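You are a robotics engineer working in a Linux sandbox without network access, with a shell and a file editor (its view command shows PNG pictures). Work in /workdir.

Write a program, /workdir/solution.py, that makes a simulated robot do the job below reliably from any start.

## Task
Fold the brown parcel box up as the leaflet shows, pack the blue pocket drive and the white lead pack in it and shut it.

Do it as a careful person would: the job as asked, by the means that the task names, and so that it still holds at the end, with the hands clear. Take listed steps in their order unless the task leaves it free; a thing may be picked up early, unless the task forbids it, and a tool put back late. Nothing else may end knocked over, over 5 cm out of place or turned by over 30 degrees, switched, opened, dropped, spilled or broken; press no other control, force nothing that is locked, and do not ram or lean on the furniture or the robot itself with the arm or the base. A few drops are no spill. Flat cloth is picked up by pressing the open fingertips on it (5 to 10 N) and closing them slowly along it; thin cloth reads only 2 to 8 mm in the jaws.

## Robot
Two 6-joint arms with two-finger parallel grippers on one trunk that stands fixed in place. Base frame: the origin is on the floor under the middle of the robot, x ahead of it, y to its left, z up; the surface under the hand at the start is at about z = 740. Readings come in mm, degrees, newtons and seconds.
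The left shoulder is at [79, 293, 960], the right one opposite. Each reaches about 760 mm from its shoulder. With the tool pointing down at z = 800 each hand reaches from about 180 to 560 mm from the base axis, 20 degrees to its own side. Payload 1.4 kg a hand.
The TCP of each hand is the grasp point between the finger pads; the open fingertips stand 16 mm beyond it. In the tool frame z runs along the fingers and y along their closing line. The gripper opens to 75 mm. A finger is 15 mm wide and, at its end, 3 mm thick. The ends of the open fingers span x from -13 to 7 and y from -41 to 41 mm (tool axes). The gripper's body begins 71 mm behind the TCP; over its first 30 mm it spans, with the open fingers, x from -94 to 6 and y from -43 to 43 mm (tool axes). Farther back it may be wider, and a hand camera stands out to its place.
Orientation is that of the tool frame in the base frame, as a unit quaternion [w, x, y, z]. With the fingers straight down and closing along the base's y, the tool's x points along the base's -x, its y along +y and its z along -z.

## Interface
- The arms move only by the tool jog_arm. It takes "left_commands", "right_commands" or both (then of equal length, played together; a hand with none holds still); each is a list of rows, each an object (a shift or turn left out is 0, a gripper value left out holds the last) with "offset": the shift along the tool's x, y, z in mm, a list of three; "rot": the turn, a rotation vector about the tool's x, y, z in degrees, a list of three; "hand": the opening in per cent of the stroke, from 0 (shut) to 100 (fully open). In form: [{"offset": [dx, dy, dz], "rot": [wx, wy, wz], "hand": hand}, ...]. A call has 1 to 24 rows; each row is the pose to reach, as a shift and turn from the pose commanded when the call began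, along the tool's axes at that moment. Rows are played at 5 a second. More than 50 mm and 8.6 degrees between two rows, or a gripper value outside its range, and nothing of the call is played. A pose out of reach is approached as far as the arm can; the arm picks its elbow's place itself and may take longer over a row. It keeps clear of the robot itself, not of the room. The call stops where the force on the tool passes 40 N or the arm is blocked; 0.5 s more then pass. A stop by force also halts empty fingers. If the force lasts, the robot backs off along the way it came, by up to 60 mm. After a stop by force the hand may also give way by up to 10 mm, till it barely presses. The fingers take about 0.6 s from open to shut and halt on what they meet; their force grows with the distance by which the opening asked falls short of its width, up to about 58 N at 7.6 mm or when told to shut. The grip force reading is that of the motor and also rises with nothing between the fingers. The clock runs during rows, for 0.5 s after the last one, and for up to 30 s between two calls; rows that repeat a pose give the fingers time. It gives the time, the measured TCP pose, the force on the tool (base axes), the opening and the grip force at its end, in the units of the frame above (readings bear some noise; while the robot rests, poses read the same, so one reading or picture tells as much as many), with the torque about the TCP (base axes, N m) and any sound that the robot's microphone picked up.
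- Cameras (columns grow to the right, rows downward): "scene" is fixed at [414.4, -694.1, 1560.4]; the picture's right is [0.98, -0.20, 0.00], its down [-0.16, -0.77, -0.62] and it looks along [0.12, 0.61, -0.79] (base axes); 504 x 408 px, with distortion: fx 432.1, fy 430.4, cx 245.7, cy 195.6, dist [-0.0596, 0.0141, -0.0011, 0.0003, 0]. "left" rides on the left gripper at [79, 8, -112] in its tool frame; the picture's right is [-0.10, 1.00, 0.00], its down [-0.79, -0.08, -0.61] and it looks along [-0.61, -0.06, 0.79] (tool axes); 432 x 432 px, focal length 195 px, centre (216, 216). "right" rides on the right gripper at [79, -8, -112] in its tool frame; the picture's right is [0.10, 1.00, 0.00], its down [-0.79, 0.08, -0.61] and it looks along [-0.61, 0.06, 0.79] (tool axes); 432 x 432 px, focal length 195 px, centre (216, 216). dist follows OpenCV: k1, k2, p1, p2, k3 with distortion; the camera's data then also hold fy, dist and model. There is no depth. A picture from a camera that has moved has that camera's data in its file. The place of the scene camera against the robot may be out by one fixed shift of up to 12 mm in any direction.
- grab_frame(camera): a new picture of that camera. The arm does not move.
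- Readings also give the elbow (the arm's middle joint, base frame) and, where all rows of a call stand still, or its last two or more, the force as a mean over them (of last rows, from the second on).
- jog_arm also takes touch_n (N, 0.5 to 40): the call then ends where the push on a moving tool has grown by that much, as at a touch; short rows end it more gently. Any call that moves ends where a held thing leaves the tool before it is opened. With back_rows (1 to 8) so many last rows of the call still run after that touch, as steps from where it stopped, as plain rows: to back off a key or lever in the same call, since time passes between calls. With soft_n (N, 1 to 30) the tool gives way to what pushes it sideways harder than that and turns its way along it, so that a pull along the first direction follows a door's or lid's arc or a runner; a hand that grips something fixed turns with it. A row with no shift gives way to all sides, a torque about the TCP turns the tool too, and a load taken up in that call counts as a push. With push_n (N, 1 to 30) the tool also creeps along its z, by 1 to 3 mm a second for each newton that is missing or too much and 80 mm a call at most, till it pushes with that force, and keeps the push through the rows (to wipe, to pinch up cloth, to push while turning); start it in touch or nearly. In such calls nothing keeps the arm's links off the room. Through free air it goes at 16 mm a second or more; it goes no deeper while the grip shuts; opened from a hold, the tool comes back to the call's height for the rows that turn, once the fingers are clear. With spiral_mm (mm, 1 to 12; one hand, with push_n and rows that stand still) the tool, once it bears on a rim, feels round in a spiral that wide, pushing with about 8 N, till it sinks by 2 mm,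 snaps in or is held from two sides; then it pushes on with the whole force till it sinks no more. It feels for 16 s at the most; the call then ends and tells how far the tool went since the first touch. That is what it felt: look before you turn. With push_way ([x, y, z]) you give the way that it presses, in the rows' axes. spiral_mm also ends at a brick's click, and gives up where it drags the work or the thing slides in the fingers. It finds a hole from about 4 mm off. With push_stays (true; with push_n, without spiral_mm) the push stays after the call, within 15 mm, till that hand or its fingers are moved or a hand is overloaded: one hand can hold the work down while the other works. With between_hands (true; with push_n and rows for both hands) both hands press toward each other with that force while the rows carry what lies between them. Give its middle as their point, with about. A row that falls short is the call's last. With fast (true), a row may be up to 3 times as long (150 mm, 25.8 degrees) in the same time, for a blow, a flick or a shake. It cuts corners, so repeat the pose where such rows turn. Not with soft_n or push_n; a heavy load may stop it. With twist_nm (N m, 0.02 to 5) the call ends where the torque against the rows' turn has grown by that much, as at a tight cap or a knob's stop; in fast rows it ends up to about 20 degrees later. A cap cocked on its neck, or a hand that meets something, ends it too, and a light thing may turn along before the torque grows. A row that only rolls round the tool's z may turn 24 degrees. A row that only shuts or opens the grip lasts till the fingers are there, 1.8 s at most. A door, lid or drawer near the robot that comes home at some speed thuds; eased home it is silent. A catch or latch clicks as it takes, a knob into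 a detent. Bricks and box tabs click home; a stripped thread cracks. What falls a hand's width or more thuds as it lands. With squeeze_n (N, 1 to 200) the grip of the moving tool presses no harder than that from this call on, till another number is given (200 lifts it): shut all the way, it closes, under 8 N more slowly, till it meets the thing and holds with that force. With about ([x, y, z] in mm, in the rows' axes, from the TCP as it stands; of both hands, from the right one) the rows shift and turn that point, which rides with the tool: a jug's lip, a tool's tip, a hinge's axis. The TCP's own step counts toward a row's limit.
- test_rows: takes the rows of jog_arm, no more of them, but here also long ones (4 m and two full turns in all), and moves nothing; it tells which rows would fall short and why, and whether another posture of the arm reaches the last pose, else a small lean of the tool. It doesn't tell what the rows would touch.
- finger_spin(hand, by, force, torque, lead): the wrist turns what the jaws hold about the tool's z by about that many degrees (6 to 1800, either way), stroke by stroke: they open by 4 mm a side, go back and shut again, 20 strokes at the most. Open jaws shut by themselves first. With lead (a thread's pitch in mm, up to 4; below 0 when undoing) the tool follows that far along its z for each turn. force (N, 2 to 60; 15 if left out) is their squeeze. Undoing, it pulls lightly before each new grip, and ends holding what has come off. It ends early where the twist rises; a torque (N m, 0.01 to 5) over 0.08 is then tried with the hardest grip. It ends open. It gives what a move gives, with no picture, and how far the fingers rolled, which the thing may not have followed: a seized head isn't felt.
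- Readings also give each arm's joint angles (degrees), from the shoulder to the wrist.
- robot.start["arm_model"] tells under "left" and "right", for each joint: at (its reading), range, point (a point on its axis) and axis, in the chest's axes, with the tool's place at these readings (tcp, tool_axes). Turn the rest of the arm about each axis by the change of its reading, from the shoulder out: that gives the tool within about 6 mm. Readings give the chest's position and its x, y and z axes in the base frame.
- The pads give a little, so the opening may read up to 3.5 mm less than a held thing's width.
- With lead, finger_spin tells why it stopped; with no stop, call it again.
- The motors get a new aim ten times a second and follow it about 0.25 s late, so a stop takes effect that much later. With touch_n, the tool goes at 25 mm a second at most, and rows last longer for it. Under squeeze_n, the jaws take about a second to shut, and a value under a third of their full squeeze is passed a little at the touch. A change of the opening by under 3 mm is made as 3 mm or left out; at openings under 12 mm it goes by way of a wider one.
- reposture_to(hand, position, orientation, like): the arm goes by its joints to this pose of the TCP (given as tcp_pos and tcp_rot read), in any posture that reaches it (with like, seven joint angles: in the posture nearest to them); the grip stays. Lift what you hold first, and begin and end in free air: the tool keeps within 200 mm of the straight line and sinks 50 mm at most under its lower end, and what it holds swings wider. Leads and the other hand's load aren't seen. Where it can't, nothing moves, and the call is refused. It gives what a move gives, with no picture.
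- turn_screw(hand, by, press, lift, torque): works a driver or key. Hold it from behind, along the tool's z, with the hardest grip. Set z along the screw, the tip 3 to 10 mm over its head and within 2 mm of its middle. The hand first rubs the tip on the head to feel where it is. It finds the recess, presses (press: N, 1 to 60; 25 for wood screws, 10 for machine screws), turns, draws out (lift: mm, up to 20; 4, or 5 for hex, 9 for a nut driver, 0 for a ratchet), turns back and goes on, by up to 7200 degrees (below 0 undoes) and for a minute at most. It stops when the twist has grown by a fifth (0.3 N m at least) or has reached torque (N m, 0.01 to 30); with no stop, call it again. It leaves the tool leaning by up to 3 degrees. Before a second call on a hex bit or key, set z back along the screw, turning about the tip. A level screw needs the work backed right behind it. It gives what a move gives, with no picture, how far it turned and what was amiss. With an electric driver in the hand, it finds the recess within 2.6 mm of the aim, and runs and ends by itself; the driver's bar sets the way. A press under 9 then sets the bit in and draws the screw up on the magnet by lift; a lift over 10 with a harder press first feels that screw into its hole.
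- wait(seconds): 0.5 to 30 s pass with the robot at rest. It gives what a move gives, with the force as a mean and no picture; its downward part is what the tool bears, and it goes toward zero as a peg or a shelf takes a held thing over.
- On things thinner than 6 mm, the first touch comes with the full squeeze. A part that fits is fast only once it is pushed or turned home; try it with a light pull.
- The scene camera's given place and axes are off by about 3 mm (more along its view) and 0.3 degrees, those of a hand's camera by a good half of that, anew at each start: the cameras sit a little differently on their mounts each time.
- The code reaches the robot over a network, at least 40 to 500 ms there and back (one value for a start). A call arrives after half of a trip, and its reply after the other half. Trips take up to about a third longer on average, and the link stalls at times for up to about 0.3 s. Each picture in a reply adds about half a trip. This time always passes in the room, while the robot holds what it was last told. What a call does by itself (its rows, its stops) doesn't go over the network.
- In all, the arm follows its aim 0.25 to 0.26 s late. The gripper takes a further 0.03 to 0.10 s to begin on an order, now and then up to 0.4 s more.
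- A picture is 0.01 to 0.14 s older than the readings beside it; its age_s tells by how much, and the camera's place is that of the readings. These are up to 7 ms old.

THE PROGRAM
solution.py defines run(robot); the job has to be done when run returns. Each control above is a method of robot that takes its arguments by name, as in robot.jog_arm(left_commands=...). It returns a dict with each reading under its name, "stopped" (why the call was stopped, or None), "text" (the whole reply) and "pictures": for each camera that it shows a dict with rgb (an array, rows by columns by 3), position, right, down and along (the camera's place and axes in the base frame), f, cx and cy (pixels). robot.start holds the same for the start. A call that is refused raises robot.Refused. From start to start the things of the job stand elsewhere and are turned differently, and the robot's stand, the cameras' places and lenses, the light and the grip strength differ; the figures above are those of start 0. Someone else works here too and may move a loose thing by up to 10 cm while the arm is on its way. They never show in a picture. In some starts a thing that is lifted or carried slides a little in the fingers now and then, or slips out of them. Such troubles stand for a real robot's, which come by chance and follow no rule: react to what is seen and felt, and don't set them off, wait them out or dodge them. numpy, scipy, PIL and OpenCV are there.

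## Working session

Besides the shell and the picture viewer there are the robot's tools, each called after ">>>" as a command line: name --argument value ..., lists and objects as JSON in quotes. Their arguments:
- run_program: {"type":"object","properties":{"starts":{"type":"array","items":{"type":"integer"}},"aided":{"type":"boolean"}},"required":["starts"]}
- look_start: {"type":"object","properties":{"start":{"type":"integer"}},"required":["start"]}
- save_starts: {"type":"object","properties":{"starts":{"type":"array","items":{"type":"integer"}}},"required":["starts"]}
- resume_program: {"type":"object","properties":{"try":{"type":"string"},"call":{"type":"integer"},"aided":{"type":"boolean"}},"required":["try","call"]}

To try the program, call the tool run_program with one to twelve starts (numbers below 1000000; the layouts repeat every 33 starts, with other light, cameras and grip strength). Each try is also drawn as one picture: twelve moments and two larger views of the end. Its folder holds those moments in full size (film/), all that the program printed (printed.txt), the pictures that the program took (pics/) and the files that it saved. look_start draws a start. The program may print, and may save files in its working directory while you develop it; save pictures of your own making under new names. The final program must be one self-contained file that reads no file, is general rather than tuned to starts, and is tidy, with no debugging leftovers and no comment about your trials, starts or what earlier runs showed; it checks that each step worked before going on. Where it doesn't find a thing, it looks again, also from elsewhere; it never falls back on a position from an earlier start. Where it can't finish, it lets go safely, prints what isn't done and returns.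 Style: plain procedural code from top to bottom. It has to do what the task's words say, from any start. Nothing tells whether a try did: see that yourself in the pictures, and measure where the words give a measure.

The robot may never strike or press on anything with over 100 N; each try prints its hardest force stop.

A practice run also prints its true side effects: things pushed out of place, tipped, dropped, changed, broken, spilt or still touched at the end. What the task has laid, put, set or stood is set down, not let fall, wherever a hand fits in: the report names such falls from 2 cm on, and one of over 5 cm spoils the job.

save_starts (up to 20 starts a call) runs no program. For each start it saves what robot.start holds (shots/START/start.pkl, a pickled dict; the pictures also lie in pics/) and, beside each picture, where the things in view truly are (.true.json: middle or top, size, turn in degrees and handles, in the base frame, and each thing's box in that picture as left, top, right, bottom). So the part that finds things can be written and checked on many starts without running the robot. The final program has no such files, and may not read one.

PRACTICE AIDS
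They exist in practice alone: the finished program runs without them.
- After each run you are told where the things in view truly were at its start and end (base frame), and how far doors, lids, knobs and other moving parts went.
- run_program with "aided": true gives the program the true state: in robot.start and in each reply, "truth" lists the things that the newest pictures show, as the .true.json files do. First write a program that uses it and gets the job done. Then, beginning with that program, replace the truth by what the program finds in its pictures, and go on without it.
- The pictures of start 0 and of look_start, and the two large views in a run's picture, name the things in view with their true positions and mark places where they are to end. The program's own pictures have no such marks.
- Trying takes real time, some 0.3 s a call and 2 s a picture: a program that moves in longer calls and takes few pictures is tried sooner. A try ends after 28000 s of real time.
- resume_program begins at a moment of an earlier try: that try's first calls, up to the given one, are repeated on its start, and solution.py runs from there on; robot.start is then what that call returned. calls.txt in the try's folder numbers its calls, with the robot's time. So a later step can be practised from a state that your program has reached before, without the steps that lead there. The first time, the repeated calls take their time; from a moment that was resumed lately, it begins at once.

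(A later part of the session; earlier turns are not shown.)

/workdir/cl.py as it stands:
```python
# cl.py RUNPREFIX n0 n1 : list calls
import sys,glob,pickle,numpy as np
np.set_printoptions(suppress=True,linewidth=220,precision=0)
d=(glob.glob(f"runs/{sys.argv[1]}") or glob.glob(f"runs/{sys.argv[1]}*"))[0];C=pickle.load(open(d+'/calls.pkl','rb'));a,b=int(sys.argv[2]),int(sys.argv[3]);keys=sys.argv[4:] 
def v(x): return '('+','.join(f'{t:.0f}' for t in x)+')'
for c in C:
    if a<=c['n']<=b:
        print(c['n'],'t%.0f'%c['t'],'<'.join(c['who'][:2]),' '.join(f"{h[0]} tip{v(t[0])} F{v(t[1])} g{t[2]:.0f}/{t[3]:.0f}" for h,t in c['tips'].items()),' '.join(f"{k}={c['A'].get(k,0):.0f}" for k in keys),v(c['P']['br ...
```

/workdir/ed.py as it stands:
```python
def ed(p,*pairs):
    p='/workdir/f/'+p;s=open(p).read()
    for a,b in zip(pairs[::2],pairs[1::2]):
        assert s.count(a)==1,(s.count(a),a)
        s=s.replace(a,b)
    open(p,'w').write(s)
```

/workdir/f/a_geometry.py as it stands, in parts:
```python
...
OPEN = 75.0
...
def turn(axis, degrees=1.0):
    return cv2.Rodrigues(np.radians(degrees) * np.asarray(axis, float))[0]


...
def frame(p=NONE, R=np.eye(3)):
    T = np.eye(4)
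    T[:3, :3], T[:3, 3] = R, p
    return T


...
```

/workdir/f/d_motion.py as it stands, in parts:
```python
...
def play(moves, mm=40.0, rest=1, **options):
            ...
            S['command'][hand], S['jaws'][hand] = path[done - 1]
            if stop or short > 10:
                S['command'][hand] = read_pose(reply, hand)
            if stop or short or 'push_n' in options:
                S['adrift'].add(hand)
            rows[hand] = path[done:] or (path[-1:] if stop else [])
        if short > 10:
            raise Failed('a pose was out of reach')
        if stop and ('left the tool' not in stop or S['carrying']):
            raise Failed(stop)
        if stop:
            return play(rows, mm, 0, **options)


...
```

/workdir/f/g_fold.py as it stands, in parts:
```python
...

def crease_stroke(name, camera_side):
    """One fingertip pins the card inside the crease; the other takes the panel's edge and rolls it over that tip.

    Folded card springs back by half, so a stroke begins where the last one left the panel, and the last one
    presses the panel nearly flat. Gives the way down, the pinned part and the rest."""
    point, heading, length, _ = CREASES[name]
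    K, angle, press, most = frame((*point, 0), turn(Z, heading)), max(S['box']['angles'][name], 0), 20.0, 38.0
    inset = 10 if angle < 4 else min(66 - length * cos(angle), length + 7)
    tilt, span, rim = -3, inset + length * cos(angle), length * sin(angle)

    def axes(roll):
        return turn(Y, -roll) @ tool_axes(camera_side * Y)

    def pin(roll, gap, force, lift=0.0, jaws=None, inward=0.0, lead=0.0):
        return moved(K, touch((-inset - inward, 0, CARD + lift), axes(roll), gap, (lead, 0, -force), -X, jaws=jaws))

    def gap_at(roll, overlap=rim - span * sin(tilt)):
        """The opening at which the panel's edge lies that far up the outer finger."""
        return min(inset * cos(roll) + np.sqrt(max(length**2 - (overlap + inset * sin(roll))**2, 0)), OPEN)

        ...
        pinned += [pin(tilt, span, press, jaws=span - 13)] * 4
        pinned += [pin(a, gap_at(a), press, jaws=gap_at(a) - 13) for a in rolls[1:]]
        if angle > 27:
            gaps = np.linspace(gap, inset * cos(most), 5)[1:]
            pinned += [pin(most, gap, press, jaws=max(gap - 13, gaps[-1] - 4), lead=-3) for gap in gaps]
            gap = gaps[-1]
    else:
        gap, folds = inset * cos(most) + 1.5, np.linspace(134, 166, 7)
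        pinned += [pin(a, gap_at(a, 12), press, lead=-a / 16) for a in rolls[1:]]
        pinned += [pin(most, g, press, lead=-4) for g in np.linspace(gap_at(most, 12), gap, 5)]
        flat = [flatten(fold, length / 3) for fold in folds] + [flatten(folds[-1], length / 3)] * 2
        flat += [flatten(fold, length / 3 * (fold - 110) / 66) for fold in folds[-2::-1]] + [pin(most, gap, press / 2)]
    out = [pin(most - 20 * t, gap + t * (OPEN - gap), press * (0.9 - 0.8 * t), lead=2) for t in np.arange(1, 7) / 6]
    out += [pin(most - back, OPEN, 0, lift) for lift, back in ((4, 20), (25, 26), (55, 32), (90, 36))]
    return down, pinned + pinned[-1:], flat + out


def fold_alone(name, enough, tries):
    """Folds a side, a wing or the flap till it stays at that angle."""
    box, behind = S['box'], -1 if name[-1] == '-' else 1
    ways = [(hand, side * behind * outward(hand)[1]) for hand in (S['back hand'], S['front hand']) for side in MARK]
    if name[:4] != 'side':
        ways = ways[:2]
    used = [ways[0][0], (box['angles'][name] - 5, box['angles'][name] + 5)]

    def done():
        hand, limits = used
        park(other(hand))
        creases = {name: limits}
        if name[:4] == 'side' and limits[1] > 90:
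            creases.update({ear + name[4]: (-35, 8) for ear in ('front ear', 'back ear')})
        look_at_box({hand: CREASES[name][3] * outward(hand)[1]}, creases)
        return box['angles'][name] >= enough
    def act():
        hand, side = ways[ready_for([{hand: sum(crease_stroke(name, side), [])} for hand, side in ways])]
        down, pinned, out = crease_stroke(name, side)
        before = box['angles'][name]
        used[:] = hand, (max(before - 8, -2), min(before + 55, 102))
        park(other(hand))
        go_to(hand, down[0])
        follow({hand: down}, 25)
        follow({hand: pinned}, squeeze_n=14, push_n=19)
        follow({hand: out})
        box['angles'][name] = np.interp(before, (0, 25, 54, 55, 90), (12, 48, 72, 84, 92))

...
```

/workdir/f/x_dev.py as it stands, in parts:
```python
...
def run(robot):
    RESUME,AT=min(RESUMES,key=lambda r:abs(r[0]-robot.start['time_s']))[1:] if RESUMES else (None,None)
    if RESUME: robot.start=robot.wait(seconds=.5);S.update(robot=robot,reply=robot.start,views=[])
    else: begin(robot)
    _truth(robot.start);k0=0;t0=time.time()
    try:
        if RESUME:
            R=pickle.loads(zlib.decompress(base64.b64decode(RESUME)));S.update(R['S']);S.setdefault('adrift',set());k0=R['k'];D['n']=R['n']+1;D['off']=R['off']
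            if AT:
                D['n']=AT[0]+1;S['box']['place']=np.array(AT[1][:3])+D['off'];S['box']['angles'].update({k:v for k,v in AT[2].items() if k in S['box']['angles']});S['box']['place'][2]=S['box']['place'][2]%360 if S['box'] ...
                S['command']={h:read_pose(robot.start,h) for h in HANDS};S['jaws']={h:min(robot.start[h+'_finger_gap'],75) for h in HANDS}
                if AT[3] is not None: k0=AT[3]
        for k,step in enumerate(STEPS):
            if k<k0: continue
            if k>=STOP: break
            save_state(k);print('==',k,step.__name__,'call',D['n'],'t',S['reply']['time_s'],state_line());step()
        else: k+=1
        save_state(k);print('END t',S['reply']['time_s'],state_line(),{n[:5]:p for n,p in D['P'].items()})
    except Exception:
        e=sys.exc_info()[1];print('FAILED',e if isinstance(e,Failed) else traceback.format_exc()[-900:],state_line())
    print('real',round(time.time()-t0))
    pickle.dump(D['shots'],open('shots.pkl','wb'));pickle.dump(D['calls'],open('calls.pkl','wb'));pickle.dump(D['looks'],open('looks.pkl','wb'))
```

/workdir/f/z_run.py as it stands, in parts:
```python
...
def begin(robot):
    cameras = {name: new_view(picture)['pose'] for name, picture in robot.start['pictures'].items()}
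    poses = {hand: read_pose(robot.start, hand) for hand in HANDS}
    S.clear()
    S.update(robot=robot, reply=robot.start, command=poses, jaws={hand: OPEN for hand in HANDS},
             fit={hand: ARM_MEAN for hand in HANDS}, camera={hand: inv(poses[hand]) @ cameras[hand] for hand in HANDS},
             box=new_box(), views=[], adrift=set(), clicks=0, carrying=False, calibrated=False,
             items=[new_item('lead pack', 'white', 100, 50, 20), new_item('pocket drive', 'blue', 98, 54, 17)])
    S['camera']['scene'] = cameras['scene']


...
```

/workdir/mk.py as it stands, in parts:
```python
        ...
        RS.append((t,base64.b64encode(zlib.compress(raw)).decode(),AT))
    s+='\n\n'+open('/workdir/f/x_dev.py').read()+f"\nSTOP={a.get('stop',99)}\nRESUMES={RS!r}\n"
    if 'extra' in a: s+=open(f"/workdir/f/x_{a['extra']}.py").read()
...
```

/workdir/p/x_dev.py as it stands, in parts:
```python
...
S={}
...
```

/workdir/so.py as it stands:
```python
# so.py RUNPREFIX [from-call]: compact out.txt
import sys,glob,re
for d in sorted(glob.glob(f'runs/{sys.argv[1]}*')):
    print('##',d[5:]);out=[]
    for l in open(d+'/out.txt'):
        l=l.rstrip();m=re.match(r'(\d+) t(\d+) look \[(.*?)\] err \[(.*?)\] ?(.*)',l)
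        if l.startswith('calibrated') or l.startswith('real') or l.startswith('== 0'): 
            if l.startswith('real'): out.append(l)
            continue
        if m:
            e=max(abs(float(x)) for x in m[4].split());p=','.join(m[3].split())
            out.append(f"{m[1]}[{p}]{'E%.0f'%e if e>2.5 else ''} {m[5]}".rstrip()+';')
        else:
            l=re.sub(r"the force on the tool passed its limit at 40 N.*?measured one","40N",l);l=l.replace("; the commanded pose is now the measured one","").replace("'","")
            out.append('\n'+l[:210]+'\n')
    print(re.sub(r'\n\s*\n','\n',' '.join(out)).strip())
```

```bash
cd /workdir && python3 so.py 062 | tail -12; cat runs/068_start14/calls.txt | sed -n 468,471p | cut -c1-400; cat st.py; cat mock.py
```

```text
## 062_start0
== 2 exp_w call 298 t 603.0 fl48 s+:82 s-:80 w+:67
 300[399,-107,175] w+=69(67); 309[400,-107,175] w+=86(85); 311[400,-108,175] w-=-0(0); 319[399,-107,175] w-=16(15); 327[388,-101,173] w-=37(35); 335[387,-101,173] w-=71(69); 344[389,-102,174] w-=88(86); 
FAILED end fl48 s+:82 s-:80 w+:84 w-:86
 real 161
468 1044.7 s jog_arm
469 1047.3 s jog_arm
470 1050.9 s jog_arm
471 1051.9 s reposture_to
# st.py RUNPREFIX : one line per stroke
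import sys,glob,pickle,numpy as np
for d in sorted(glob.glob(f"runs/{sys.argv[1]}*")):
    C=pickle.load(open(d+'/calls.pkl','rb'));print('##',d[5:]);i=0
    while i<len(C):
        if 'fold_alone' in ''.join(C[i]['who'][:2]) and C[i]['who'][0][:3]=='act':
            j=i
            while j<len(C) and C[j]['who'][0][:3]=='act': j+=1
            G=C[i:j];i=j;A0,A1=G[0]['A'],G[-1]['A'];h=list(G[0]['tips'])[0]
            n=max(('side+','side-','flap','wing+','wing-'),key=lambda k:max(abs(c['A'].get(k,0)-A0.get(k,0)) for c in G))
            if A0.get(n,0)>float(sys.argv[2] if len(sys.argv)>2 else 99): continue
            t=G[0]['tips'][h][0];ax=1 if abs(t[1])>250 else 0;u=np.eye(3)[ax]*np.sign(t[ax]);P0=G[0]['P']['brown parcel box'];fl=1 if abs(P0[2])>90 else -1
            R=np.array([[fl*np.cos(np.radians(P0[2])),np.sin(np.radians(P0[2]))*fl],[-np.sin(np.radians(P0[2])),np.cos(np.radians(P0[2]))]])
            print(G[0]['n'],h[0],f"({t[0]:.0f},{t[1]:.0f}) {A0.get(n,0):.0f}->{A1.get(n,0):.0f}",'|'.join(f" o{(c['tips'][h][0]-t)@u:.0f} z{c['tips'][h][0][2]:.1f} F{c['tips'][h][1]@u:.0f},{c['tips'][h][1][2]:.0f} g{c['tips'][h][2]:.0f}/{c['tips'][h][3]:.0f} b{(R@(c['P']['brown parcel box'][:2]-P0[:2]))@u[:2]:.0f} a{c['A'].get(n,0):.0f}" for c in G[:-1][:3]))
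        else: i+=1
# mock.py STATEFILE... : runs the plan from state1 with no physics and no vision; lists reach trouble
import sys,glob,pickle,os,time
for f in sorted(glob.glob('/workdir/f/*.py')):
    if '/x_' not in f: exec(compile(open(f).read(),f,'exec'))
np.set_printoptions(suppress=True,linewidth=200,precision=0)
V=os.environ.get('V')
class Robot:
    class Refused(Exception): pass
    def __init__(s): s.T=dict(S['command']);s.t=0;s.gap={h:75 for h in HANDS};s.n=0
    def reply(s):
        r=dict(stopped=None,text='',time_s=s.t)
        for h,T in s.T.items():
            x,y,z,w=Rotation.from_matrix(T[:3,:3]).as_quat();r[h+'_tcp_pos']=T[:3,3];r[h+'_tcp_rot']=[w,x,y,z];r[h+'_finger_gap']=s.gap[h];r[h+'_joint angles']=[0]*7;r[h+'_contact_force']=np.zeros(3);r[h+'_grasp_force']=0
        return r
    def reposture_to(s,**k): s.t+=1;return s.reply()
    def jog_arm(s,**k):
        for h in HANDS:
            rows=k.get(h+'_commands')
            if not rows: continue
            assert len(rows)<=24;A=s.T[h];prev=A
            for r in rows:
                T=A@frame(r['offset'],turn(r['rot']));d,a=apart(prev,T);assert d<=50 and a<=8.6,(d,a);prev=T
            s.T[h]=prev;s.gap[h]=rows[-1]['hand']*.75;n=len(rows)
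        s.t+=n*.2+.8;s.n+=1;return s.reply()
def who():
    fr=sys._getframe(2);w=[]
    while fr and len(w)<3:
        if fr.f_code.co_name not in('play','follow','follow_in_room','until','<lambda>','<listcomp>','<dictcomp>','go_to'): w.append(fr.f_code.co_name+':'+str(fr.f_lineno))
        fr=fr.f_back
    return '<'.join(w)
_cf=command_for;bad={}
def command_for(h,w):
    m=reach_margin(h,w['pose'])
    if m<-.5: k=h[0]+':'+who();bad[k]=min(bad.get(k,0),round(float(m)))
    return _cf(h,w)
def shoot(c): S['robot'].t+=.5;S['pics']=S.get('pics',0)+1;return {}
def follow_box(v,c,r):
    a=S['box']['angles']
    if 'front' in c and a['front']<5: a['front']+=3 if a['front']<2 else 31
    if a['front']==48: a.update(front=90,top=90,inner=90);S['clicks']=2
    return True
def follow_item(i,v): return True
def check_grip(i,h): pass
def wrap(n):
    f=globals()[n]
    def w(*a):
        r=f(*a);log.append(f"{n[:5]}{(a[0]['place'] if isinstance(a[0],dict) else S['box']['place']).round().astype(int)}");return r
    globals()[n]=w
for n in('carry_box','drag_blank','move_item','pull_nearer'): wrap(n)
_rf=ready_for
def ready_for(jobs):
    k=_rf(jobs);m=job_margins(S['box']['place'][None],jobs[k],S['items'])[0]
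    if m<1.5: log.append(f'!m{m:.0f}')
    return k
files={}
for d in sorted(glob.glob('/workdir/runs/*/state1.pkl')): files[int(d.split('start')[1].split('/')[0])]=d
for i in ([int(a) for a in sys.argv[1:]] or sorted(k for k in files if k<33)):
    S.clear();S.update(pickle.load(open(files[i],'rb'))['S']);S['adrift']=set();S['robot']=Robot();S['reply']=S['robot'].reply();log=[];bad.clear();t0=time.time()
    S['box']={**new_box(),'place':S['box']['place']}
    S['items']=[{**new_item(*a),'place':it['place']} for it,a in zip(S['items'],(('lead pack','white',100,50,20),('pocket drive','blue',98,54,17)))]
    S['box']['flip']=1.0 if cos(S['box']['place'][2])<0 else -1.0;S['front hand'],S['back hand']=HANDS[::int(S['box']['flip'])]
    try:
        for k,step in enumerate(STEPS[1:]):
            log.append(f'|{k+1}');step()
            if k==0: log.append(f"home{S['home'].astype(int)}")
    except Failed as e: log.append('FAILED '+str(e))
    print(i,re.sub(' +',' ',' '.join(log)).replace('[ ','['),bad or '','t',round(S['robot'].t),'pics',S['pics'],'cpu',round(time.time()-t0))
```

```bash
cd /workdir
python3 - <<'E'
from ed import ed
ed('g_fold.py','''        pinned += [pin(a, gap_at(a, 12), press, lead=-a / 16) for a in rolls[1:]]
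        pinned += [pin(most, g, press, lead=-4) for g in np.linspace(gap_at(most, 12), gap, 5)]
''','''        gaps = np.linspace(OPEN, gap, 11)
        rolls = np.interp(-gaps, [-gap_at(a, 12) for a in rolls], rolls)
        pinned += [pin(a, OPEN, press, lead=-a / 16) for a in np.linspace(tilt, rolls[0], 6)[1:-1]]
        pinned += [pin(a, g, press - 3, lead=-a / 10) for a, g in zip(rolls, gaps)]
''',
'def crease_stroke(name, camera_side):','def crease_stroke(name, camera_side, press=20.0):',
'''    K, angle, press, most = frame((*point, 0), turn(Z, heading)), max(S['box']['angles'][name], 0), 20.0, 38.0''',
'''    K, angle, most = frame((*point, 0), turn(Z, heading)), max(S['box']['angles'][name], 0), 38.0''',
'''    used = [ways[0][0], (box['angles'][name] - 5, box['angles'][name] + 5)]
''','''    used, stops = [ways[0][0], (box['angles'][name] - 5, box['angles'][name] + 5)], S['stops']
''',
'''        down, pinned, out = crease_stroke(name, side)
''','''        press = max(20 - 2.5 * (S['stops'] - stops), 12)
        down, pinned, out = crease_stroke(name, side, press)
''',
'squeeze_n=14, push_n=19)','squeeze_n=14, push_n=press - 1)')
ed('d_motion.py','''        if stop and ('left the tool' not in stop or S['carrying']):
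''','''        if stop and ('left the tool' not in stop or S['carrying']):
            S['stops'] += 1
''')
ed('z_run.py','clicks=0, carrying','clicks=0, stops=0, carrying')
ed('x_dev.py',"S.setdefault('adrift',set());","S.setdefault('adrift',set());S.setdefault('stops',0);")
E
sed -i "s/S\['adrift'\]=set();/S['adrift']=set();S['stops']=0;/" mock.py; python3 mock.py 14 0 && python3 mk.py res=068_start14:5:466
```

```text
14 |1 home[388 -84 180] |2 drag_[402 -88 190] |3 |4 |5 |6 |7 carry[388 -72 180] move_[425 -76 0] move_[353 -76 0] |8 {'l:move_item:118<w:47<act:179': -2} t 843 pics 68 cpu 8
0 |1 home[388 -84 180] |2 drag_[386 -100 167] |3 carry[388 -84 180] |4 |5 |6 |7 move_[425 -88 0] pull_[563 136 115] move_[353 -88 0] |8 carry[388 -84 174]  t 855 pics 71 cpu 11
resume 068_start14 call 466 t 1039.1 ['466 1039.4 s grab_frame\n']
```

>>> resume_program --try "068_start14" --call 466 --aided true

```text
start 14: the program ran to its end; ended at 1237 s after 86 calls; force stops 0; side effects: none; picture: runs/069_start14/film.png
truly, at the start (base frame, mm): brown parcel box middle [457.0, -95.0, 741.0], turned -170.0 degrees; blue pocket drive middle [451.0, 251.0, 748.0], turned 68.0 degrees; brown parcel box inside top [458.0, -97.0, 743.0], turned -170.0 degrees; white lead pack middle [299.0, 215.0, 750.0], turned -19.0 degrees; brown parcel box right side middle [350.0, -114.0, 741.0], turned to 0.0 degrees (shut 90.0, open 0.0); brown parcel box right front ear middle [332.0, -8.0, 741.0], turned to -0.0 degrees (shut 90.0, open 0.0); brown parcel box front wall middle [439.0, 9.0, 741.0], turned to -0.0 degrees (shut 90.0, open 0.0); brown parcel box right back ear middle [368.0, -218.0, 741.0], turned to 0.0 degrees (shut 90.0, open 0.0);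 brown parcel box wall top middle [435.0, 37.0, 741.0], turned to -0.0 degrees (shut 90.0, open 0.0); brown parcel box inner wall middle [430.0, 64.0, 741.0], turned to 0.0 degrees (shut 90.0, open 0.0); brown parcel box back wall middle [475.0, -200.0, 741.0], turned to -0.0 degrees (shut 90.0, open 0.0); brown parcel box left side middle [565.0, -77.0, 741.0], turned to 0.0 degrees (shut 90.0, open 0.0); brown parcel box left front ear middle [546.0, 29.0, 741.0], turned to -0.0 degrees (shut 90.0, open 0.0); brown parcel box right lid wing middle [396.0, -320.0, 741.0], turned to 0.0 degrees (shut 90.0, open 0.0); brown parcel box left back ear middle [582.0, -181.0, 741.0], turned to 0.0 degrees (shut 90.0, open 0.0); brown parcel box lid middle [493.0, -300.0, 741.0], turned to 0.0 degrees (shut 90.0, open 0.0)
truly, at the end (base frame, mm): brown parcel box wall top middle [393.0, 3.0, 791.0], turned to 79.6 degrees (shut 90.0, open 0.0); brown parcel box back wall middle [392.0, -159.0, 766.0], turned to 87.4 degrees (shut 90.0, open 0.0); brown parcel box front wall middle [393.0, 6.0, 766.0], turned to 89.5 degrees (shut 90.0, open 0.0); brown parcel box lid flap middle [393.0, -6.0, 772.0], turned to 87.7 degrees (shut 90.0, open 0.0); brown parcel box inner wall middle [393.0, -1.0, 768.0], turned to 99.4 degrees (shut 90.0, open 0.0); brown parcel box lid middle [392.0, -83.0, 791.0], turned to 91.9 degrees (shut 90.0, open 0.0); brown parcel box right lid wing middle [312.0, -79.0, 773.0], turned to 87.8 degrees (shut 90.0, open 0.0); brown parcel box left side middle [477.0, -76.0, 766.0], turned to 89.1 degrees (shut 90.0, open 0.0); brown parcel box right side middle [308.0, -75.0, 766.0], turned to 89.1 degrees (shut 90.0, open 0.0); leaflet middle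 [724.0, -62.0, 873.0], turned -82.0 degrees; ring binder middle [731.0, 275.0, 899.0], turned -90.0 degrees; ring binder middle [728.0, 360.0, 899.0], turned -90.0 degrees
truly, parts that move: brown parcel box right side turns from 90 (shut) to 0 (open) degrees: 0 at the start, 0 to 90.1 on the way, 89.1 at the end; brown parcel box right front ear turns from 90 (shut) to 0 (open) degrees: -0 at the start, -0 to 117.2 on the way, 89.6 at the end; brown parcel box front wall turns from 90 (shut) to 0 (open) degrees: -0 at the start, -0 to 94.6 on the way, 89.5 at the end; brown parcel box right back ear turns from 90 (shut) to 0 (open) degrees: 0 at the start, 0 to 90 on the way, 89.5 at the end; brown parcel box wall top turns from 90 (shut) to 0 (open) degrees: -0 at the start, -0 to 92.6 on the way, 79.6 at the end; brown parcel box inner wall turns from 90 (shut) to 0 (open) degrees: 0 at the start, 0 to 110.6 on the way, 99.4 at the end; brown parcel box back wall turns from 90 (shut) to 0 (open) degrees: -0 at the start, -0.4 to 90.5 on the way, 87.4 at the end; brown parcel box left side turns from 90 (shut) to 0 (open) degrees: 0 at the start, 0 to 90.1 on the way, 89.1 at the end
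```

```bash
cd /workdir; python3 so.py 069; python3 cl.py 069 480 560 back lid flap | cut -c1-220
```

```text
## 069_start14
== 5 fold_flap_and_wings call 467 t 1040.8 be+:79 be-:82 fl53 F90 I99 s+:90 s-:89 T80 w+:88 w-:72
 469[390,-83,180] fl=53(53); 471[390,-84,180] w+=89(88); 473[391,-85,179] w-=74(72); 482[392,-85,180] w-=89(87); 
== 6 raise_back call 482 t 1067.6 be+:79 be-:82 fl53 F90 fe-:90 I99 s+:90 s-:89 T80 w+:88 w-:87
 486[392,-83,180] fl=54(53); 498[393,-86,180] B=28(28) L=12(12) fl=45(43); 
== 7 pack_items call 498 t 1102.0 B28 be+:82 be-:83 fl43 F90 fe+:90 fe-:90 I99 L12 s+:89 s-:89 T80 w+:88 w-:87
 509[388,-75,180]; 522[388,-76,179]; 533[388,-76,179]; 
== 8 shut_lid call 533 t 1184.8 B21 be+:82 be-:82 fl43 F90 fe+:90 fe-:90 I99 L11 s+:90 s-:89 T80 w+:88 w-:87
 538[388,-74,179]; 552[388,-78,179] B=90(87) L=88(92); 
END t 1236.9 B87 be+:90 be-:90 fl88 F90 fe+:90 fe-:90 I99 L92 s+:89 s-:89 T80 w+:88 w-:88 {brown: array([392., -76., 180.,   1.,   0.]), blue : array([357., -77., -90.,  11.,   0.]), white: array([430., -80., -
 real 460
480 t1066 anchor:600<travel:607  back=-0 lid=0 flap=53 (396,-80,180,2,0)
481 t1068 travel:616<view_from:705 r tip(0,262,109) F(-3,0,0) g75/0 back=-0 lid=0 flap=53 (396,-80,180,2,0)
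483 t1071 travel:616<view_from:705 l tip(-1,-130,112) F(5,-2,-0) g75/0 back=-0 lid=0 flap=53 (396,-80,180,2,0)
485 t1073 travel:616<view_from:705 r tip(1,261,110) F(2,-1,-1) g75/0 back=-0 lid=0 flap=53 (396,-80,180,2,0)
487 t1075 travel:616<go_to:620 l tip(-1,-25,99) F(4,-2,1) g0/38 back=-0 lid=0 flap=53 (396,-80,180,2,0)
488 t1078 hold:1151<act:1419 l tip(2,-29,3) F(1,-1,17) g0/39 back=-0 lid=-0 flap=53 (396,-80,180,1,0)
489 t1081 travel:616<go_to:620 r tip(0,337,75) F(1,-2,-0) g30/0 back=0 lid=-0 flap=53 (396,-80,180,1,0)
490 t1083 act:1421<raise_back:1426 r tip(-1,295,18) F(-1,1,0) g30/0 back=0 lid=-0 flap=53 (396,-80,180,1,0)
491 t1089 act:1422<raise_back:1426 r tip(-1,114,217) F(-5,-3,1) g2/53 back=67 lid=17 flap=26 (396,-82,180,1,0)
492 t1092 act:1422<raise_back:1426 r tip(-1,233,208) F(-0,-1,-2) g40/0 back=28 lid=12 flap=43 (397,-83,-180,1,0)
493 t1094 let_go:1155<act:1424 l tip(1,-23,96) F(-1,1,-2) g0/39 back=28 lid=12 flap=43 (397,-83,-180,1,0)
494 t1096 rise:636<view_from:704 l tip(2,-25,183) F(-1,1,-2) g0/38 back=28 lid=12 flap=43 (397,-83,-180,1,0)
495 t1097 travel:616<view_from:705 l tip(-1,-131,184) F(-6,4,2) g75/0 back=28 lid=12 flap=43 (397,-83,-180,1,0)
497 t1102 travel:616<view_from:705 r tip(1,261,186) F(2,-1,-1) g75/0 back=28 lid=12 flap=43 (397,-83,-180,1,0)
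499 t1106 rise:636<park:647 l tip(-0,-136,189) F(1,-0,-1) g75/0 back=28 lid=12 flap=43 (397,-83,-180,1,0)
500 t1108 travel:616<park:648 l tip(95,-464,190) F(-4,-1,1) g75/0 back=28 lid=12 flap=43 (397,-83,-180,1,0)
501 t1110 rise:636<carry_box:1011 r tip(2,258,203) F(0,-1,-2) g75/0 back=28 lid=12 flap=43 (397,-83,-180,1,0)
502 t1113 travel:616<carry_box:1012 r tip(86,-0,191) F(-1,-0,1) g38/0 back=28 lid=12 flap=43 (397,-83,-180,1,0)
503 t1115 carry_box:1013<ready_for:1035 r tip(86,1,29) F(-2,-2,1) g38/0 back=28 lid=12 flap=43 (397,-83,-180,1,0)
504 t1117 carry_box:1014<ready_for:1035 r tip(84,0,29) F(1,-1,2) g2/53 back=21 lid=12 flap=43 (396,-83,-180,2,0)
505 t1120 carry_box:1015<ready_for:1035 r tip(89,-13,28) F(1,3,5) g2/53 back=21 lid=11 flap=43 (393,-72,180,1,0)
506 t1122 carry_box:1017<ready_for:1035 r tip(84,0,87) F(-0,0,-1) g38/0 back=21 lid=11 flap=43 (393,-72,180,1,0)
507 t1124 rise:636<view_from:704 r tip(85,-1,202) F(1,1,-1) g38/0 back=21 lid=11 flap=43 (393,-72,180,1,0)
508 t1126 travel:616<view_from:705 r tip(-0,92,203) F(-2,-1,1) g75/0 back=21 lid=11 flap=43 (393,-72,180,1,0)
510 t1130 travel:616<park:648 r tip(88,304,189) F(-3,-1,1) g75/0 back=21 lid=11 flap=43 (393,-72,180,1,0)
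511 t1132 rise:636<take:1560 l tip(92,-451,202) F(-0,-1,-1) g75/0 back=21 lid=11 flap=43 (393,-72,180,1,0)
512 t1135 travel:616<take:1563 l tip(99,-287,184) F(-3,0,0) g75/0 back=21 lid=11 flap=43 (393,-72,180,1,0)
514 t1138 take:1572<move_item:1603 l tip(98,-287,7) F(1,0,1) g66/0 back=21 lid=11 flap=43 (393,-72,180,1,0)
515 t1141 take:1573<move_item:1603 l tip(98,-287,7) F(0,-0,1) g48/24 back=21 lid=11 flap=43 (393,-72,180,1,0)
516 t1147 move_item:1609<act:1670 l tip(-33,-4,67) F(-9,9,-1) g48/24 back=21 lid=11 flap=43 (393,-72,180,1,0)
517 t1148 move_item:1609<act:1670 l tip(-35,0,71) F(5,-5,-0) g48/24 back=21 lid=11 flap=43 (393,-72,180,1,0)
518 t1150 move_item:1611<act:1670 l tip(-36,-1,13) F(2,-3,4) g48/24 back=21 lid=11 flap=43 (393,-72,180,1,0)
519 t1153 move_item:1614<act:1670 l tip(-37,-1,97) F(1,-1,-1) g57/0 back=21 lid=11 flap=43 (393,-72,180,1,0)
520 t1155 rise:636<view_from:704 l tip(4,-43,202) F(-2,2,-0) g57/0 back=21 lid=11 flap=43 (393,-72,180,1,0)
521 t1157 travel:616<view_from:705 l tip(-0,-41,202) F(-3,3,2) g75/0 back=21 lid=11 flap=43 (393,-72,180,1,0)
523 t1163 travel:616<take:1563 l tip(-55,-324,185) F(3,-1,-1) g75/0 back=21 lid=11 flap=43 (393,-72,180,1,0)
525 t1166 take:1572<move_item:1603 l tip(-55,-324,8) F(1,0,2) g70/0 back=21 lid=11 flap=43 (393,-72,180,1,0)
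526 t1169 take:1573<move_item:1603 l tip(-56,-324,8) F(0,0,0) g54/26 back=21 lid=11 flap=43 (393,-72,180,1,0)
527 t1175 move_item:1609<act:1670 l tip(34,1,74) F(5,-6,-1) g54/26 back=21 lid=11 flap=43 (393,-72,180,1,0)
528 t1176 move_item:1609<act:1670 l tip(34,-1,72) F(3,-2,-0) g54/26 back=21 lid=11 flap=43 (393,-72,180,1,0)
529 t1179 move_item:1611<act:1670 l tip(34,-1,14) F(-3,3,5) g54/26 back=21 lid=11 flap=43 (393,-72,180,1,0)
530 t1181 move_item:1614<act:1670 l tip(34,1,97) F(-0,0,-1) g60/0 back=21 lid=11 flap=43 (393,-72,180,1,0)
531 t1183 rise:636<view_from:704 l tip(43,-12,204) F(4,-2,-2) g60/0 back=21 lid=11 flap=43 (393,-72,180,1,0)
532 t1185 travel:616<view_from:705 l tip(-0,-40,204) F(-7,7,3) g74/0 back=21 lid=11 flap=43 (393,-72,180,1,0)
534 t1187 travel:616<view_from:705 l tip(-0,-130,201) F(-6,4,2) g74/0 back=21 lid=11 flap=43 (393,-72,180,1,0)
536 t1189 rise:636<view_from:704 r tip(88,302,201) F(-0,0,-1) g75/0 back=21 lid=11 flap=43 (393,-72,180,1,0)
537 t1192 travel:616<view_from:705 r tip(1,260,202) F(3,-2,-1) g75/0 back=21 lid=11 flap=43 (393,-72,180,1,0)
539 t1197 travel:616<go_to:620 l tip(-1,-77,100) F(-2,0,-4) g0/16 back=21 lid=11 flap=43 (393,-72,180,1,0)
540 t1199 act:1486<shut_lid:1489 l tip(1,-78,50) F(3,-3,10) g0/16 back=21 lid=11 flap=43 (393,-72,180,1,0)
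541 t1204 travel:616<go_to:620 r tip(-1,336,177) F(0,-1,1) g0/39 back=21 lid=11 flap=43 (393,-72,180,1,0)
542 t1210 act:1486<shut_lid:1489 r tip(0,78,131) F(0,2,2) g0/39 back=78 lid=24 flap=43 (393,-72,180,1,0)
543 t1214 act:1486<shut_lid:1489 r tip(-1,53,64) F(-3,0,2) g75/0 back=90 lid=58 flap=43 (393,-72,180,1,0)
544 t1219 act:1486<shut_lid:1489 l tip(-0,-55,104) F(-0,-4,1) g0/17 back=84 lid=68 flap=95 (393,-72,180,1,0)
545 t1222 act:1486<shut_lid:1489 l tip(0,-61,60) F(1,-3,1) g0/17 r tip(-1,56,48) F(2,3,3) g74/0 back=86 lid=83 flap=99 (393,-77,180,1,0)
546 t1224 act:1486<shut_lid:1489 l tip(0,-151,99) F(-2,1,-1) g0/17 back=87 lid=83 flap=92 (392,-77,180,1,0)
547 t1228 act:1486<shut_lid:1489 r tip(-0,91,126) F(1,-0,-1) g74/0 back=87 lid=92 flap=88 (392,-76,180,1,0)
548 t1229 rise:636<view_from:704 l tip(1,-151,109) F(0,0,-2) g0/16 back=87 lid=92 flap=88 (392,-76,180,1,0)
549 t1232 travel:616<view_from:705 l tip(1,-130,109) F(1,-0,1) g75/0 back=87 lid=92 flap=88 (392,-76,180,1,0)
551 t1237 travel:616<view_from:705 r tip(0,130,109) F(-2,-0,1) g74/0 back=87 lid=92 flap=88 (392,-76,180,1,0)
```

View /workdir/runs/069_start14/film.png

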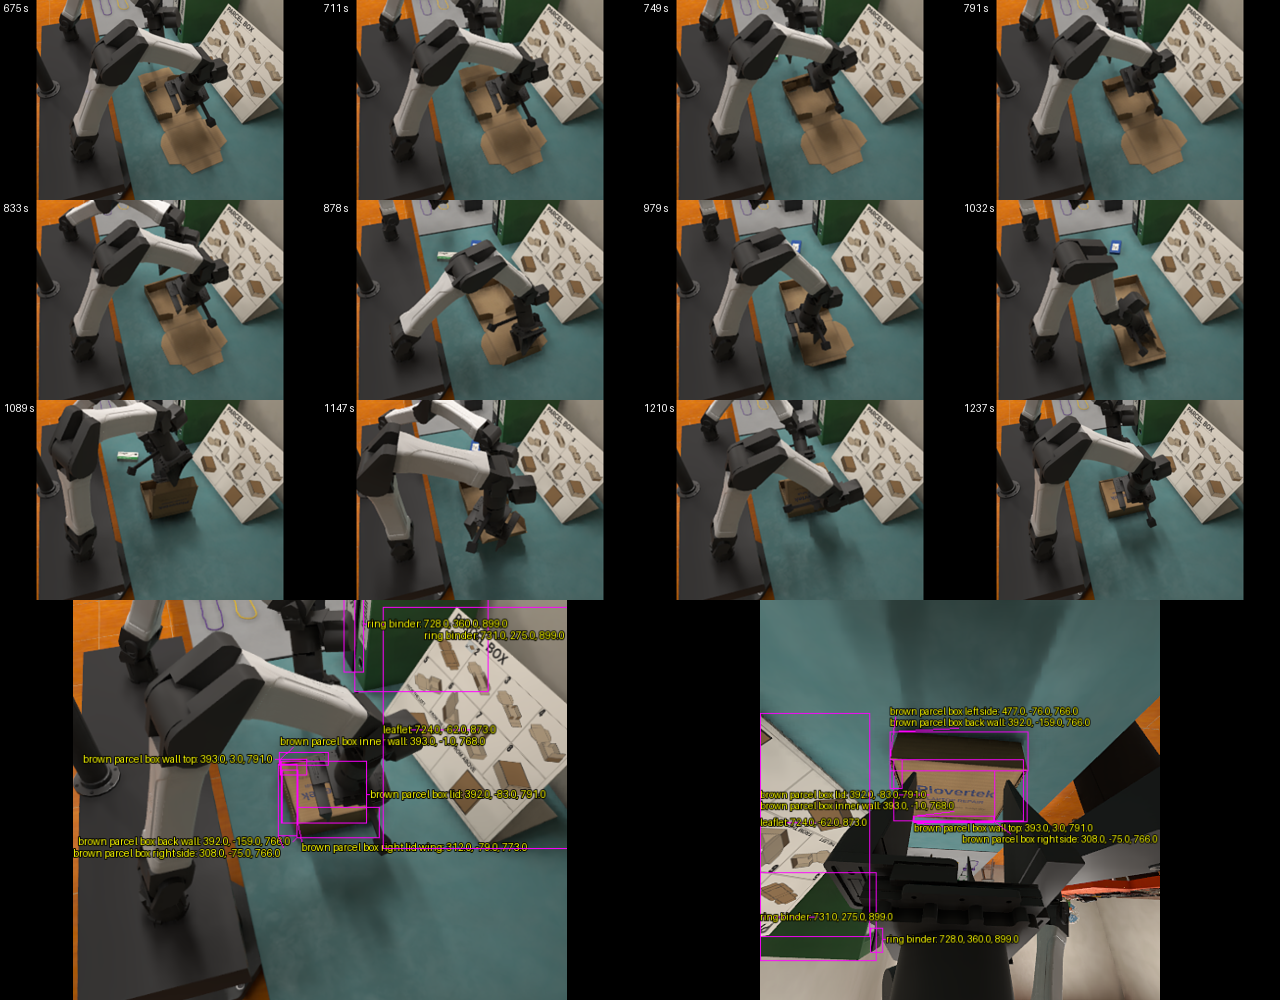

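```bash
cd /workdir
ls runs/051_start14 runs/034*; grep -rl "wall top" runs/051_start14 runs/034* | head; python3 cl.py 068 345 378 front top inner | cut -c1-200
```

```text
runs/034_start14:
calls.pkl
calls.txt
film
film.png
log.pkl
out.txt
pics
printed.txt
solution.py

runs/051_start14:
calls.pkl
calls.txt
film
film.png
log.pkl
out.txt
pics
printed.txt
solution.py
runs/051_start14/solution.py
runs/051_start14/calls.pkl
runs/051_start14/log.pkl
runs/034_start14/solution.py
runs/034_start14/calls.pkl
runs/034_start14/log.pkl
345 t754 travel:615<go_to:619 r tip(-2,40,98) F(3,0,-2) g54/0 front=51 top=49 inner=43 (418,-92,-173,1,0)
346 t756 hold:1147<pin_base:1326 r tip(2,45,3) F(2,0,21) g17/6 front=50 top=49 inner=43 (418,-92,-173,1,0)
347 t760 travel:615<go_to:619 l tip(7,-159,105) F(-0,-0,2) g75/0 front=50 top=49 inner=43 (419,-92,-173,1,0)
348 t764 lock:1357<fold_front:1367 l tip(7,-68,55) F(1,-3,2) g40/1 front=91 top=42 inner=42 (419,-92,-173,1,0)
349 t770 lock:1358<fold_front:1367 l tip(6,-68,8) F(-3,4,-3) g28/2 front=88 top=81 inner=76 (419,-92,-173,1,0)
350 t775 lock:1359<fold_front:1367 l tip(6,-77,10) F(-9,8,1) g9/32 front=90 top=70 inner=111 (419,-92,-173,1,0)
351 t778 lock:1360<fold_front:1367 l tip(8,-126,115) F(-4,1,-1) g75/0 front=51 top=48 inner=62 (419,-92,-173,1,0)
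352 t781 let_go:1151<let_go:1826 r tip(1,40,98) F(0,1,-2) g0/0 front=51 top=48 inner=62 (419,-92,-173,1,0)
353 t784 travel:615<view_from:704 l tip(1,-131,114) F(2,-1,0) g75/0 front=51 top=48 inner=62 (419,-92,-173,1,0)
355 t786 rise:635<view_from:703 r tip(0,40,114) F(0,0,-1) g0/0 front=51 top=48 inner=62 (419,-92,-173,1,0)
356 t788 travel:615<view_from:704 r tip(0,130,113) F(-3,-0,-1) g75/0 front=51 top=48 inner=62 (419,-92,-173,1,0)
358 t791 travel:615<go_to:619 r tip(-0,40,98) F(6,-1,1) g54/0 front=51 top=48 inner=62 (419,-92,-173,1,0)
359 t794 hold:1147<pin_base:1326 r tip(3,46,4) F(1,-1,17) g12/4 front=51 top=48 inner=62 (419,-93,-173,1,0)
360 t798 travel:615<go_to:619 l tip(8,-154,110) F(-1,0,0) g75/0 front=50 top=48 inner=62 (419,-93,-173,1,0)
361 t802 lock:1357<fold_front:1367 l tip(7,-68,57) F(3,-3,1) g40/0 front=90 top=41 inner=58 (419,-94,-173,1,0)
362 t807 lock:1358<fold_front:1367 l tip(7,-68,8) F(-6,5,-4) g27/1 front=88 top=70 inner=88 (419,-94,-173,1,0)
363 t811 lock:1359<fold_front:1367 l tip(6,-77,8) F(-2,4,-0) g9/15 front=90 top=80 inner=100 (419,-94,-173,2,1) heard: click, click
364 t815 lock:1360<fold_front:1367 l tip(5,-127,114) F(-1,1,-1) g75/0 front=90 top=80 inner=100 (419,-94,-173,1,0)
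365 t817 let_go:1151<let_go:1826 r tip(-1,42,97) F(-1,-0,-1) g0/0 front=90 top=80 inner=100 (419,-94,-173,1,0)
366 t821 travel:615<view_from:704 l tip(1,-130,110) F(-2,1,0) g75/0 front=90 top=80 inner=100 (419,-94,-173,1,0)
368 t823 rise:635<view_from:703 r tip(-2,44,110) F(-1,-0,-1) g0/0 front=90 top=80 inner=100 (419,-94,-173,1,0)
369 t824 travel:615<view_from:704 r tip(-1,131,110) F(1,-1,-0) g75/0 front=90 top=80 inner=100 (419,-94,-173,1,0)
371 t830 travel:615<go_to:619 l tip(6,-77,91) F(3,-5,-0) g0/39 front=90 top=80 inner=100 (419,-94,-173,1,0)
372 t833 lock:1351<fold_front:1367 l tip(9,-77,89) F(1,-0,-1) g0/40 front=90 top=80 inner=99 (419,-94,-173,1,0)
373 t834 rise:635<view_from:703 l tip(10,-75,109) F(3,-3,-1) g0/39 front=90 top=80 inner=99 (419,-94,-173,1,0)
374 t838 travel:615<view_from:704 l tip(1,-130,109) F(-3,3,-1) g75/0 front=90 top=80 inner=99 (419,-94,-173,1,0)
377 t843 travel:615<park:647 l tip(58,-485,190) F(-1,-0,1) g75/0 front=90 top=80 inner=99 (419,-94,-173,1,0)
378 t844 travel:615<view_from:704 r tip(-0,281,113) F(2,-1,-1) g75/0 front=90 top=80 inner=99 (419,-94,-173,1,0)
```

```bash
cd /workdir && tail -n 40 runs/034*/out.txt | cut -c1-220; tail -n 5 runs/051*/out.txt | cut -c1-300; cat p/x_front.py | tail -60
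```

```text
172 up l tip [  9.2 -60.   73.7] cmd [  9.5 -59.8  76.1] F [-6.8  5.4 -0.7] gap 45.2 (410.0, -83.0, 741.0, 176.0, 0) {'top': 75.2, 'inner': 103.7, 'bear+': 84.3, 'bear-': 83.8, 'front': 89.6, 'fear+': 89.6, 'side+': 88.5
   grip 0.1 [-74.18   2.57]
  !! 668.9 ['heard: click, click']
174 5 l tip [  7.8 -75.7  51.6] cmd [  6.3 -76.8  47.8] F [-3.8  3.3  8.2] gap 0.0 (410.0, -83.0, 741.0, 176.0, 0) {'top': 80.9, 'inner': 98.1, 'front': 89.5, 'fear+': 89.6, 'bear+': 84.3, 'bear-': 83.8, 'side+': 88.8, '
   grip 33.5 [-74.12   1.93]
175 10 l tip [  7.8 -76.1  50.5] cmd [  4.5 -77.9  41.7] F [ 1.7 -0.9 13.5] gap 0.0 (410.0, -83.0, 741.0, 176.0, 0) {'top': 80.9, 'inner': 98.1, 'front': 89.5, 'fear+': 89.6, 'bear+': 84.3, 'bear-': 83.8, 'side+': 88.8, 
   grip 33.7 [-74.12   1.93]
176 15 l tip [  8.4 -75.5  48.9] cmd [  2.6 -79.2  36.5] F [-2.9  2.7 17.5] gap 0.0 (410.0, -83.0, 741.0, 176.0, 0) {'top': 87.4, 'inner': 91.7, 'front': 89.6, 'fear+': 89.6, 'bear+': 84.3, 'bear-': 83.8, 'side+': 89.1, 
   grip 33.6 [-74.12   1.16]
177 20 l tip [  8.4 -75.8  47.3] cmd [  0.8 -80.4  31.3] F [ 1.5 -2.1 21.9] gap 0.0 (410.0, -83.0, 741.0, 176.0, 0) {'top': 91.5, 'inner': 87.7, 'front': 89.7, 'fear+': 89.6, 'bear+': 84.3, 'bear-': 83.8, 'side+': 89.4, 
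   grip 33.2 [-74.2    0.67]
178 28 l tip [ 10.  -77.6  44.3] cmd [ -2.  -82.5  23.1] F [-1.5  1.  29.4] gap 0.0 (410.0, -83.0, 741.0, 176.0, 0) {'top': 94.7, 'inner': 85.6, 'front': 89.8, 'fear+': 89.6, 'bear+': 84.3, 'bear-': 83.8, 'side+': 89.8, 
   grip 33.1 [-75.18   0.27]
179 up l tip [ 11.6 -73.9  86.2] cmd [  8.2 -75.6  90.1] F [-2.8  0.9 -1.6] gap 0.0 (410.0, -83.0, 741.0, 176.0, 0) {'top': 93.5, 'bear+': 84.3, 'bear-': 83.8, 'inner': 85.7, 'front': 89.4, 'fear+': 89.6, 'side+': 89.8, 
   grip 33.1 [-74.21   0.47]
270 t173 r tip [ 0.6 19.7 58.5] cmd [-0.1 17.9 57.1] F [1.  1.8 3.2] gap 75.1 (394.0, -75.0, 741.0, 176.0, 0) {'back': 86.9, 'lid': 87.1, 'bear+': 89.4, 'top': 93.2, 'flap': 90.7, 'front': 89.4, 'inner': 85.9, 'wing+': 88.4, 'fear+': 89.6, 'side+': 89.7, 'side-': 89.7}
271 t177 r tip [ 0.3 18.5 53.3] cmd [-0.  17.9 52.2] F [0.6 0.4 2. ] gap 75.1 (394.0, -74.0, 741.0, 176.0, 0) {'back': 87.6, 'lid': 91.1, 'bear+': 89.4, 'top': 93.2, 'front': 89.4, 'flap': 88.4, 'inner': 86.0, 'wing+': 88.4, 'fear+': 89.6, 'side+': 89.7, 'side-': 89.7}
272 t181 r tip [ 0.5 18.2 49.2] cmd [ 0.1 18.1 47.4] F [2.3 2.5 1.2] gap 75.1 (394.0, -74.0, 741.0, 176.0, 0) {'back': 87.5, 'lid': 94.3, 'bear+': 89.4, 'top': 93.2, 'front': 89.4, 'inner': 86.0, 'flap': 85.4, 'wing+': 88.4, 'fear+': 89.6, 'side+': 89.7, 'side-': 89.7}
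273 off r tip [  1.  110.2 186.7] cmd [  0.3 109.9 187.6] F [-0.2  0.3 -1.2] gap 75.1 (394.0, -73.0, 741.0, 176.0, 0) {'top': 93.2, 'front': 89.4, 'inner': 86.0, 'flap': 85.4, 'fear+': 89.6, 'lid': 94.3, 'side+': 89.7, 'wing+': 88.4, 'side-': 89.7, 'back': 87.5, 'bear+': 89.4}
274 off r tip [  0.5 110.1 187. ] cmd [  0.3 109.9 187.6] F [ 0.  -0.4 -1.1] gap 75.1 (394.0, -73.0, 741.0, 176.0, 0) {'top': 93.2, 'front': 89.4, 'inner': 86.0, 'flap': 85.4, 'fear+': 89.6, 'lid': 94.3, 'side+': 89.7, 'side-': 89.7, 'wing+': 88.4, 'back': 87.5, 'bear+': 89.4}
def ydir(t): return np.array([0,-np.cos(np.radians(t)),np.sin(np.radians(t))])
def chainpt(a1,a2,s):
    t=a1+2*a2;h1=np.array([0,-81.6,1.5]);h2=h1+49*ydir(a1);h3=h2+6.7*ydir(a1+a2)
    return h1,(h2+h3)/2,h3+s*ydir(t)+1.5*ydir(t-90),t
def moment(a): return .0068*min(a,9+.44*(a-9))
def statics(p,h1,h2,m1,m2):
    A=np.array([[(p-h)[2],-(p-h)[1]] for h in (h1,h2)])/1000
    w=.004;f=np.linalg.solve(A.T@A+w*w*np.eye(2),A.T@[m1,m2]);return np.array([0,*f])
def faxes(lean): return turn(X,lean)@tool_axes(-Z,X)
def front_lift(h,x=8):
    B=box_true();R=faxes(12);e=np.array([x,-184,0.]);P=lambda p:fpose(B,p,R,75,-Y,-2);off=(-2,np.sign(R[:,1]@-Y)*37.5,TIP)
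    tgo(h,P(e-Y*9+Z*60),100)
    path(h,B,[(P(e-Y*9+Z*z),75,-Z*f) for z,f in ((20,0),(5,0),(0,3))]);rep('down',h,B,off)
    path(h,B,[(P(e),75,-Z*3+Y*f) for f in (0,3,6)],hold=2);rep('edge',h,B,off)
    pts=[]
    for a in (0,1,2,4,7,10,14,18,22,26,30):
        p=chainpt(a,a/3,46.7)[2];pts.append((P(p+X*x),75,Y*(5 if a<12 else 4)+Z*min(a/4,1.5)))
    path(h,B,pts);rep('lifted',h,B,off)
    path(h,B,[(P(p+X*x-Y*d+Z*z),75,O) for d,z in ((5,-5),(25,-12),(45,-12))]);rep('free',h,B,off)
def front_roll(h,x=8):
    B=box_true();a0=angles_true()['front'];pts=[]
    def pt(a1,a2,lean,s=32,gap=None,k=1):
        h1,h2,p,t=chainpt(a1,a2,s);c=p
        if t<90: c=chainpt(a1,a2,46.7)[2];p=c-Z*14
        f=statics(c,h1,h2,moment(a1)*min(1,(a1-a0)/20),moment(a2))*k
        f=f+unit(h1-c)*np.interp(t,[60,110],[4,0])*k
        p=p+X*x-Y*(np.interp(t,[90,120],[2,0]));p[2]=max(p[2],7)
        if gap is None: gap=0
        elif gap=='wall':
            gap=(p[1]+83.1)/np.cos(np.radians(lean));f=Z*moment(a2)/s*1000*np.cos(np.radians(t))
        return fpose(B,p,faxes(lean),gap,Y,-2),gap,f
    def rp(tag):
        off=(-2,np.sign(faxes(0)[:,1]@Y)*S['grip'][h]*.375,TIP);rep(tag,h,B,off);print('    want',at(inv(B)@pts[-1][0],off).round(1),round(pts[-1][1],1),pts[-1][2].round(1))
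    T=pt(a0,1,25)[0];sh=lambda v:frame(B[:3,:3]@v)
    tgo(h,sh(-Y*15+Z*30)@T,0);path(h,B,[(sh(-Y*12)@T,0,O)],mm=8)
    pts=[pt(a0,0,25)]*2+[pt(a,max(0,a-a0)/2.4,25,gap=np.interp(a,[30,54],[0,60])) for a in np.linspace(a0,54,11)];path(h,B,pts);rp('t90')
    pts=[pt(a,b,25,gap=60) for a,b in zip(np.linspace(60,82,7),np.linspace(20,32,7))];path(h,B,pts);rp('t150')
    pts=[pt(83,b,25,gap=60) for b in np.linspace(35,50,6)];path(h,B,pts);rp('t183')
    pts=[pt(85,b,l,gap=55) for b,l in zip(np.linspace(52,60,4),np.linspace(24,20,4))];path(h,B,pts);rp('t205')
    pts=[pt(88,b,l,gap='wall') for b,l in zip(np.linspace(62,70,4),np.linspace(19,15,4))];path(h,B,pts,squeeze_n=30);rp('t228')
    pts=[pt(90,b,l,s,gap='wall') for b,l,s in zip(np.linspace(72,84,6),np.linspace(13,0,6),np.linspace(33,38,6))];path(h,B,pts,hold=3);rp('t258')
    def low(gap,z,lean=0,f=0): return fpose(B,(x,-83.1+gap,z),faxes(lean),gap,Y,-2),gap,-Z*f
    pts=[low(g,z,0,f) for g,z,f in ((22,12,2),(27,9,4),(28,6,6),(28,4,8),(28,4,2))];path(h,B,pts,hold=2);rp('low')
    pts=[low(g,4.5) for g in np.linspace(25,9.7,4)];pts[-1]=(pts[-1][0],0,O);path(h,B,pts,hold=5,squeeze_n=200);rp('squeeze');print(S['last']['left_grasp_force'])
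    pts=[low(g,5) for g in (20,30,45,60)];path(h,B,pts,hold=2);rp('open')
    path(h,B,[(sh(Z*70)@pts[-1][0],60,O)]);rp('up')
```

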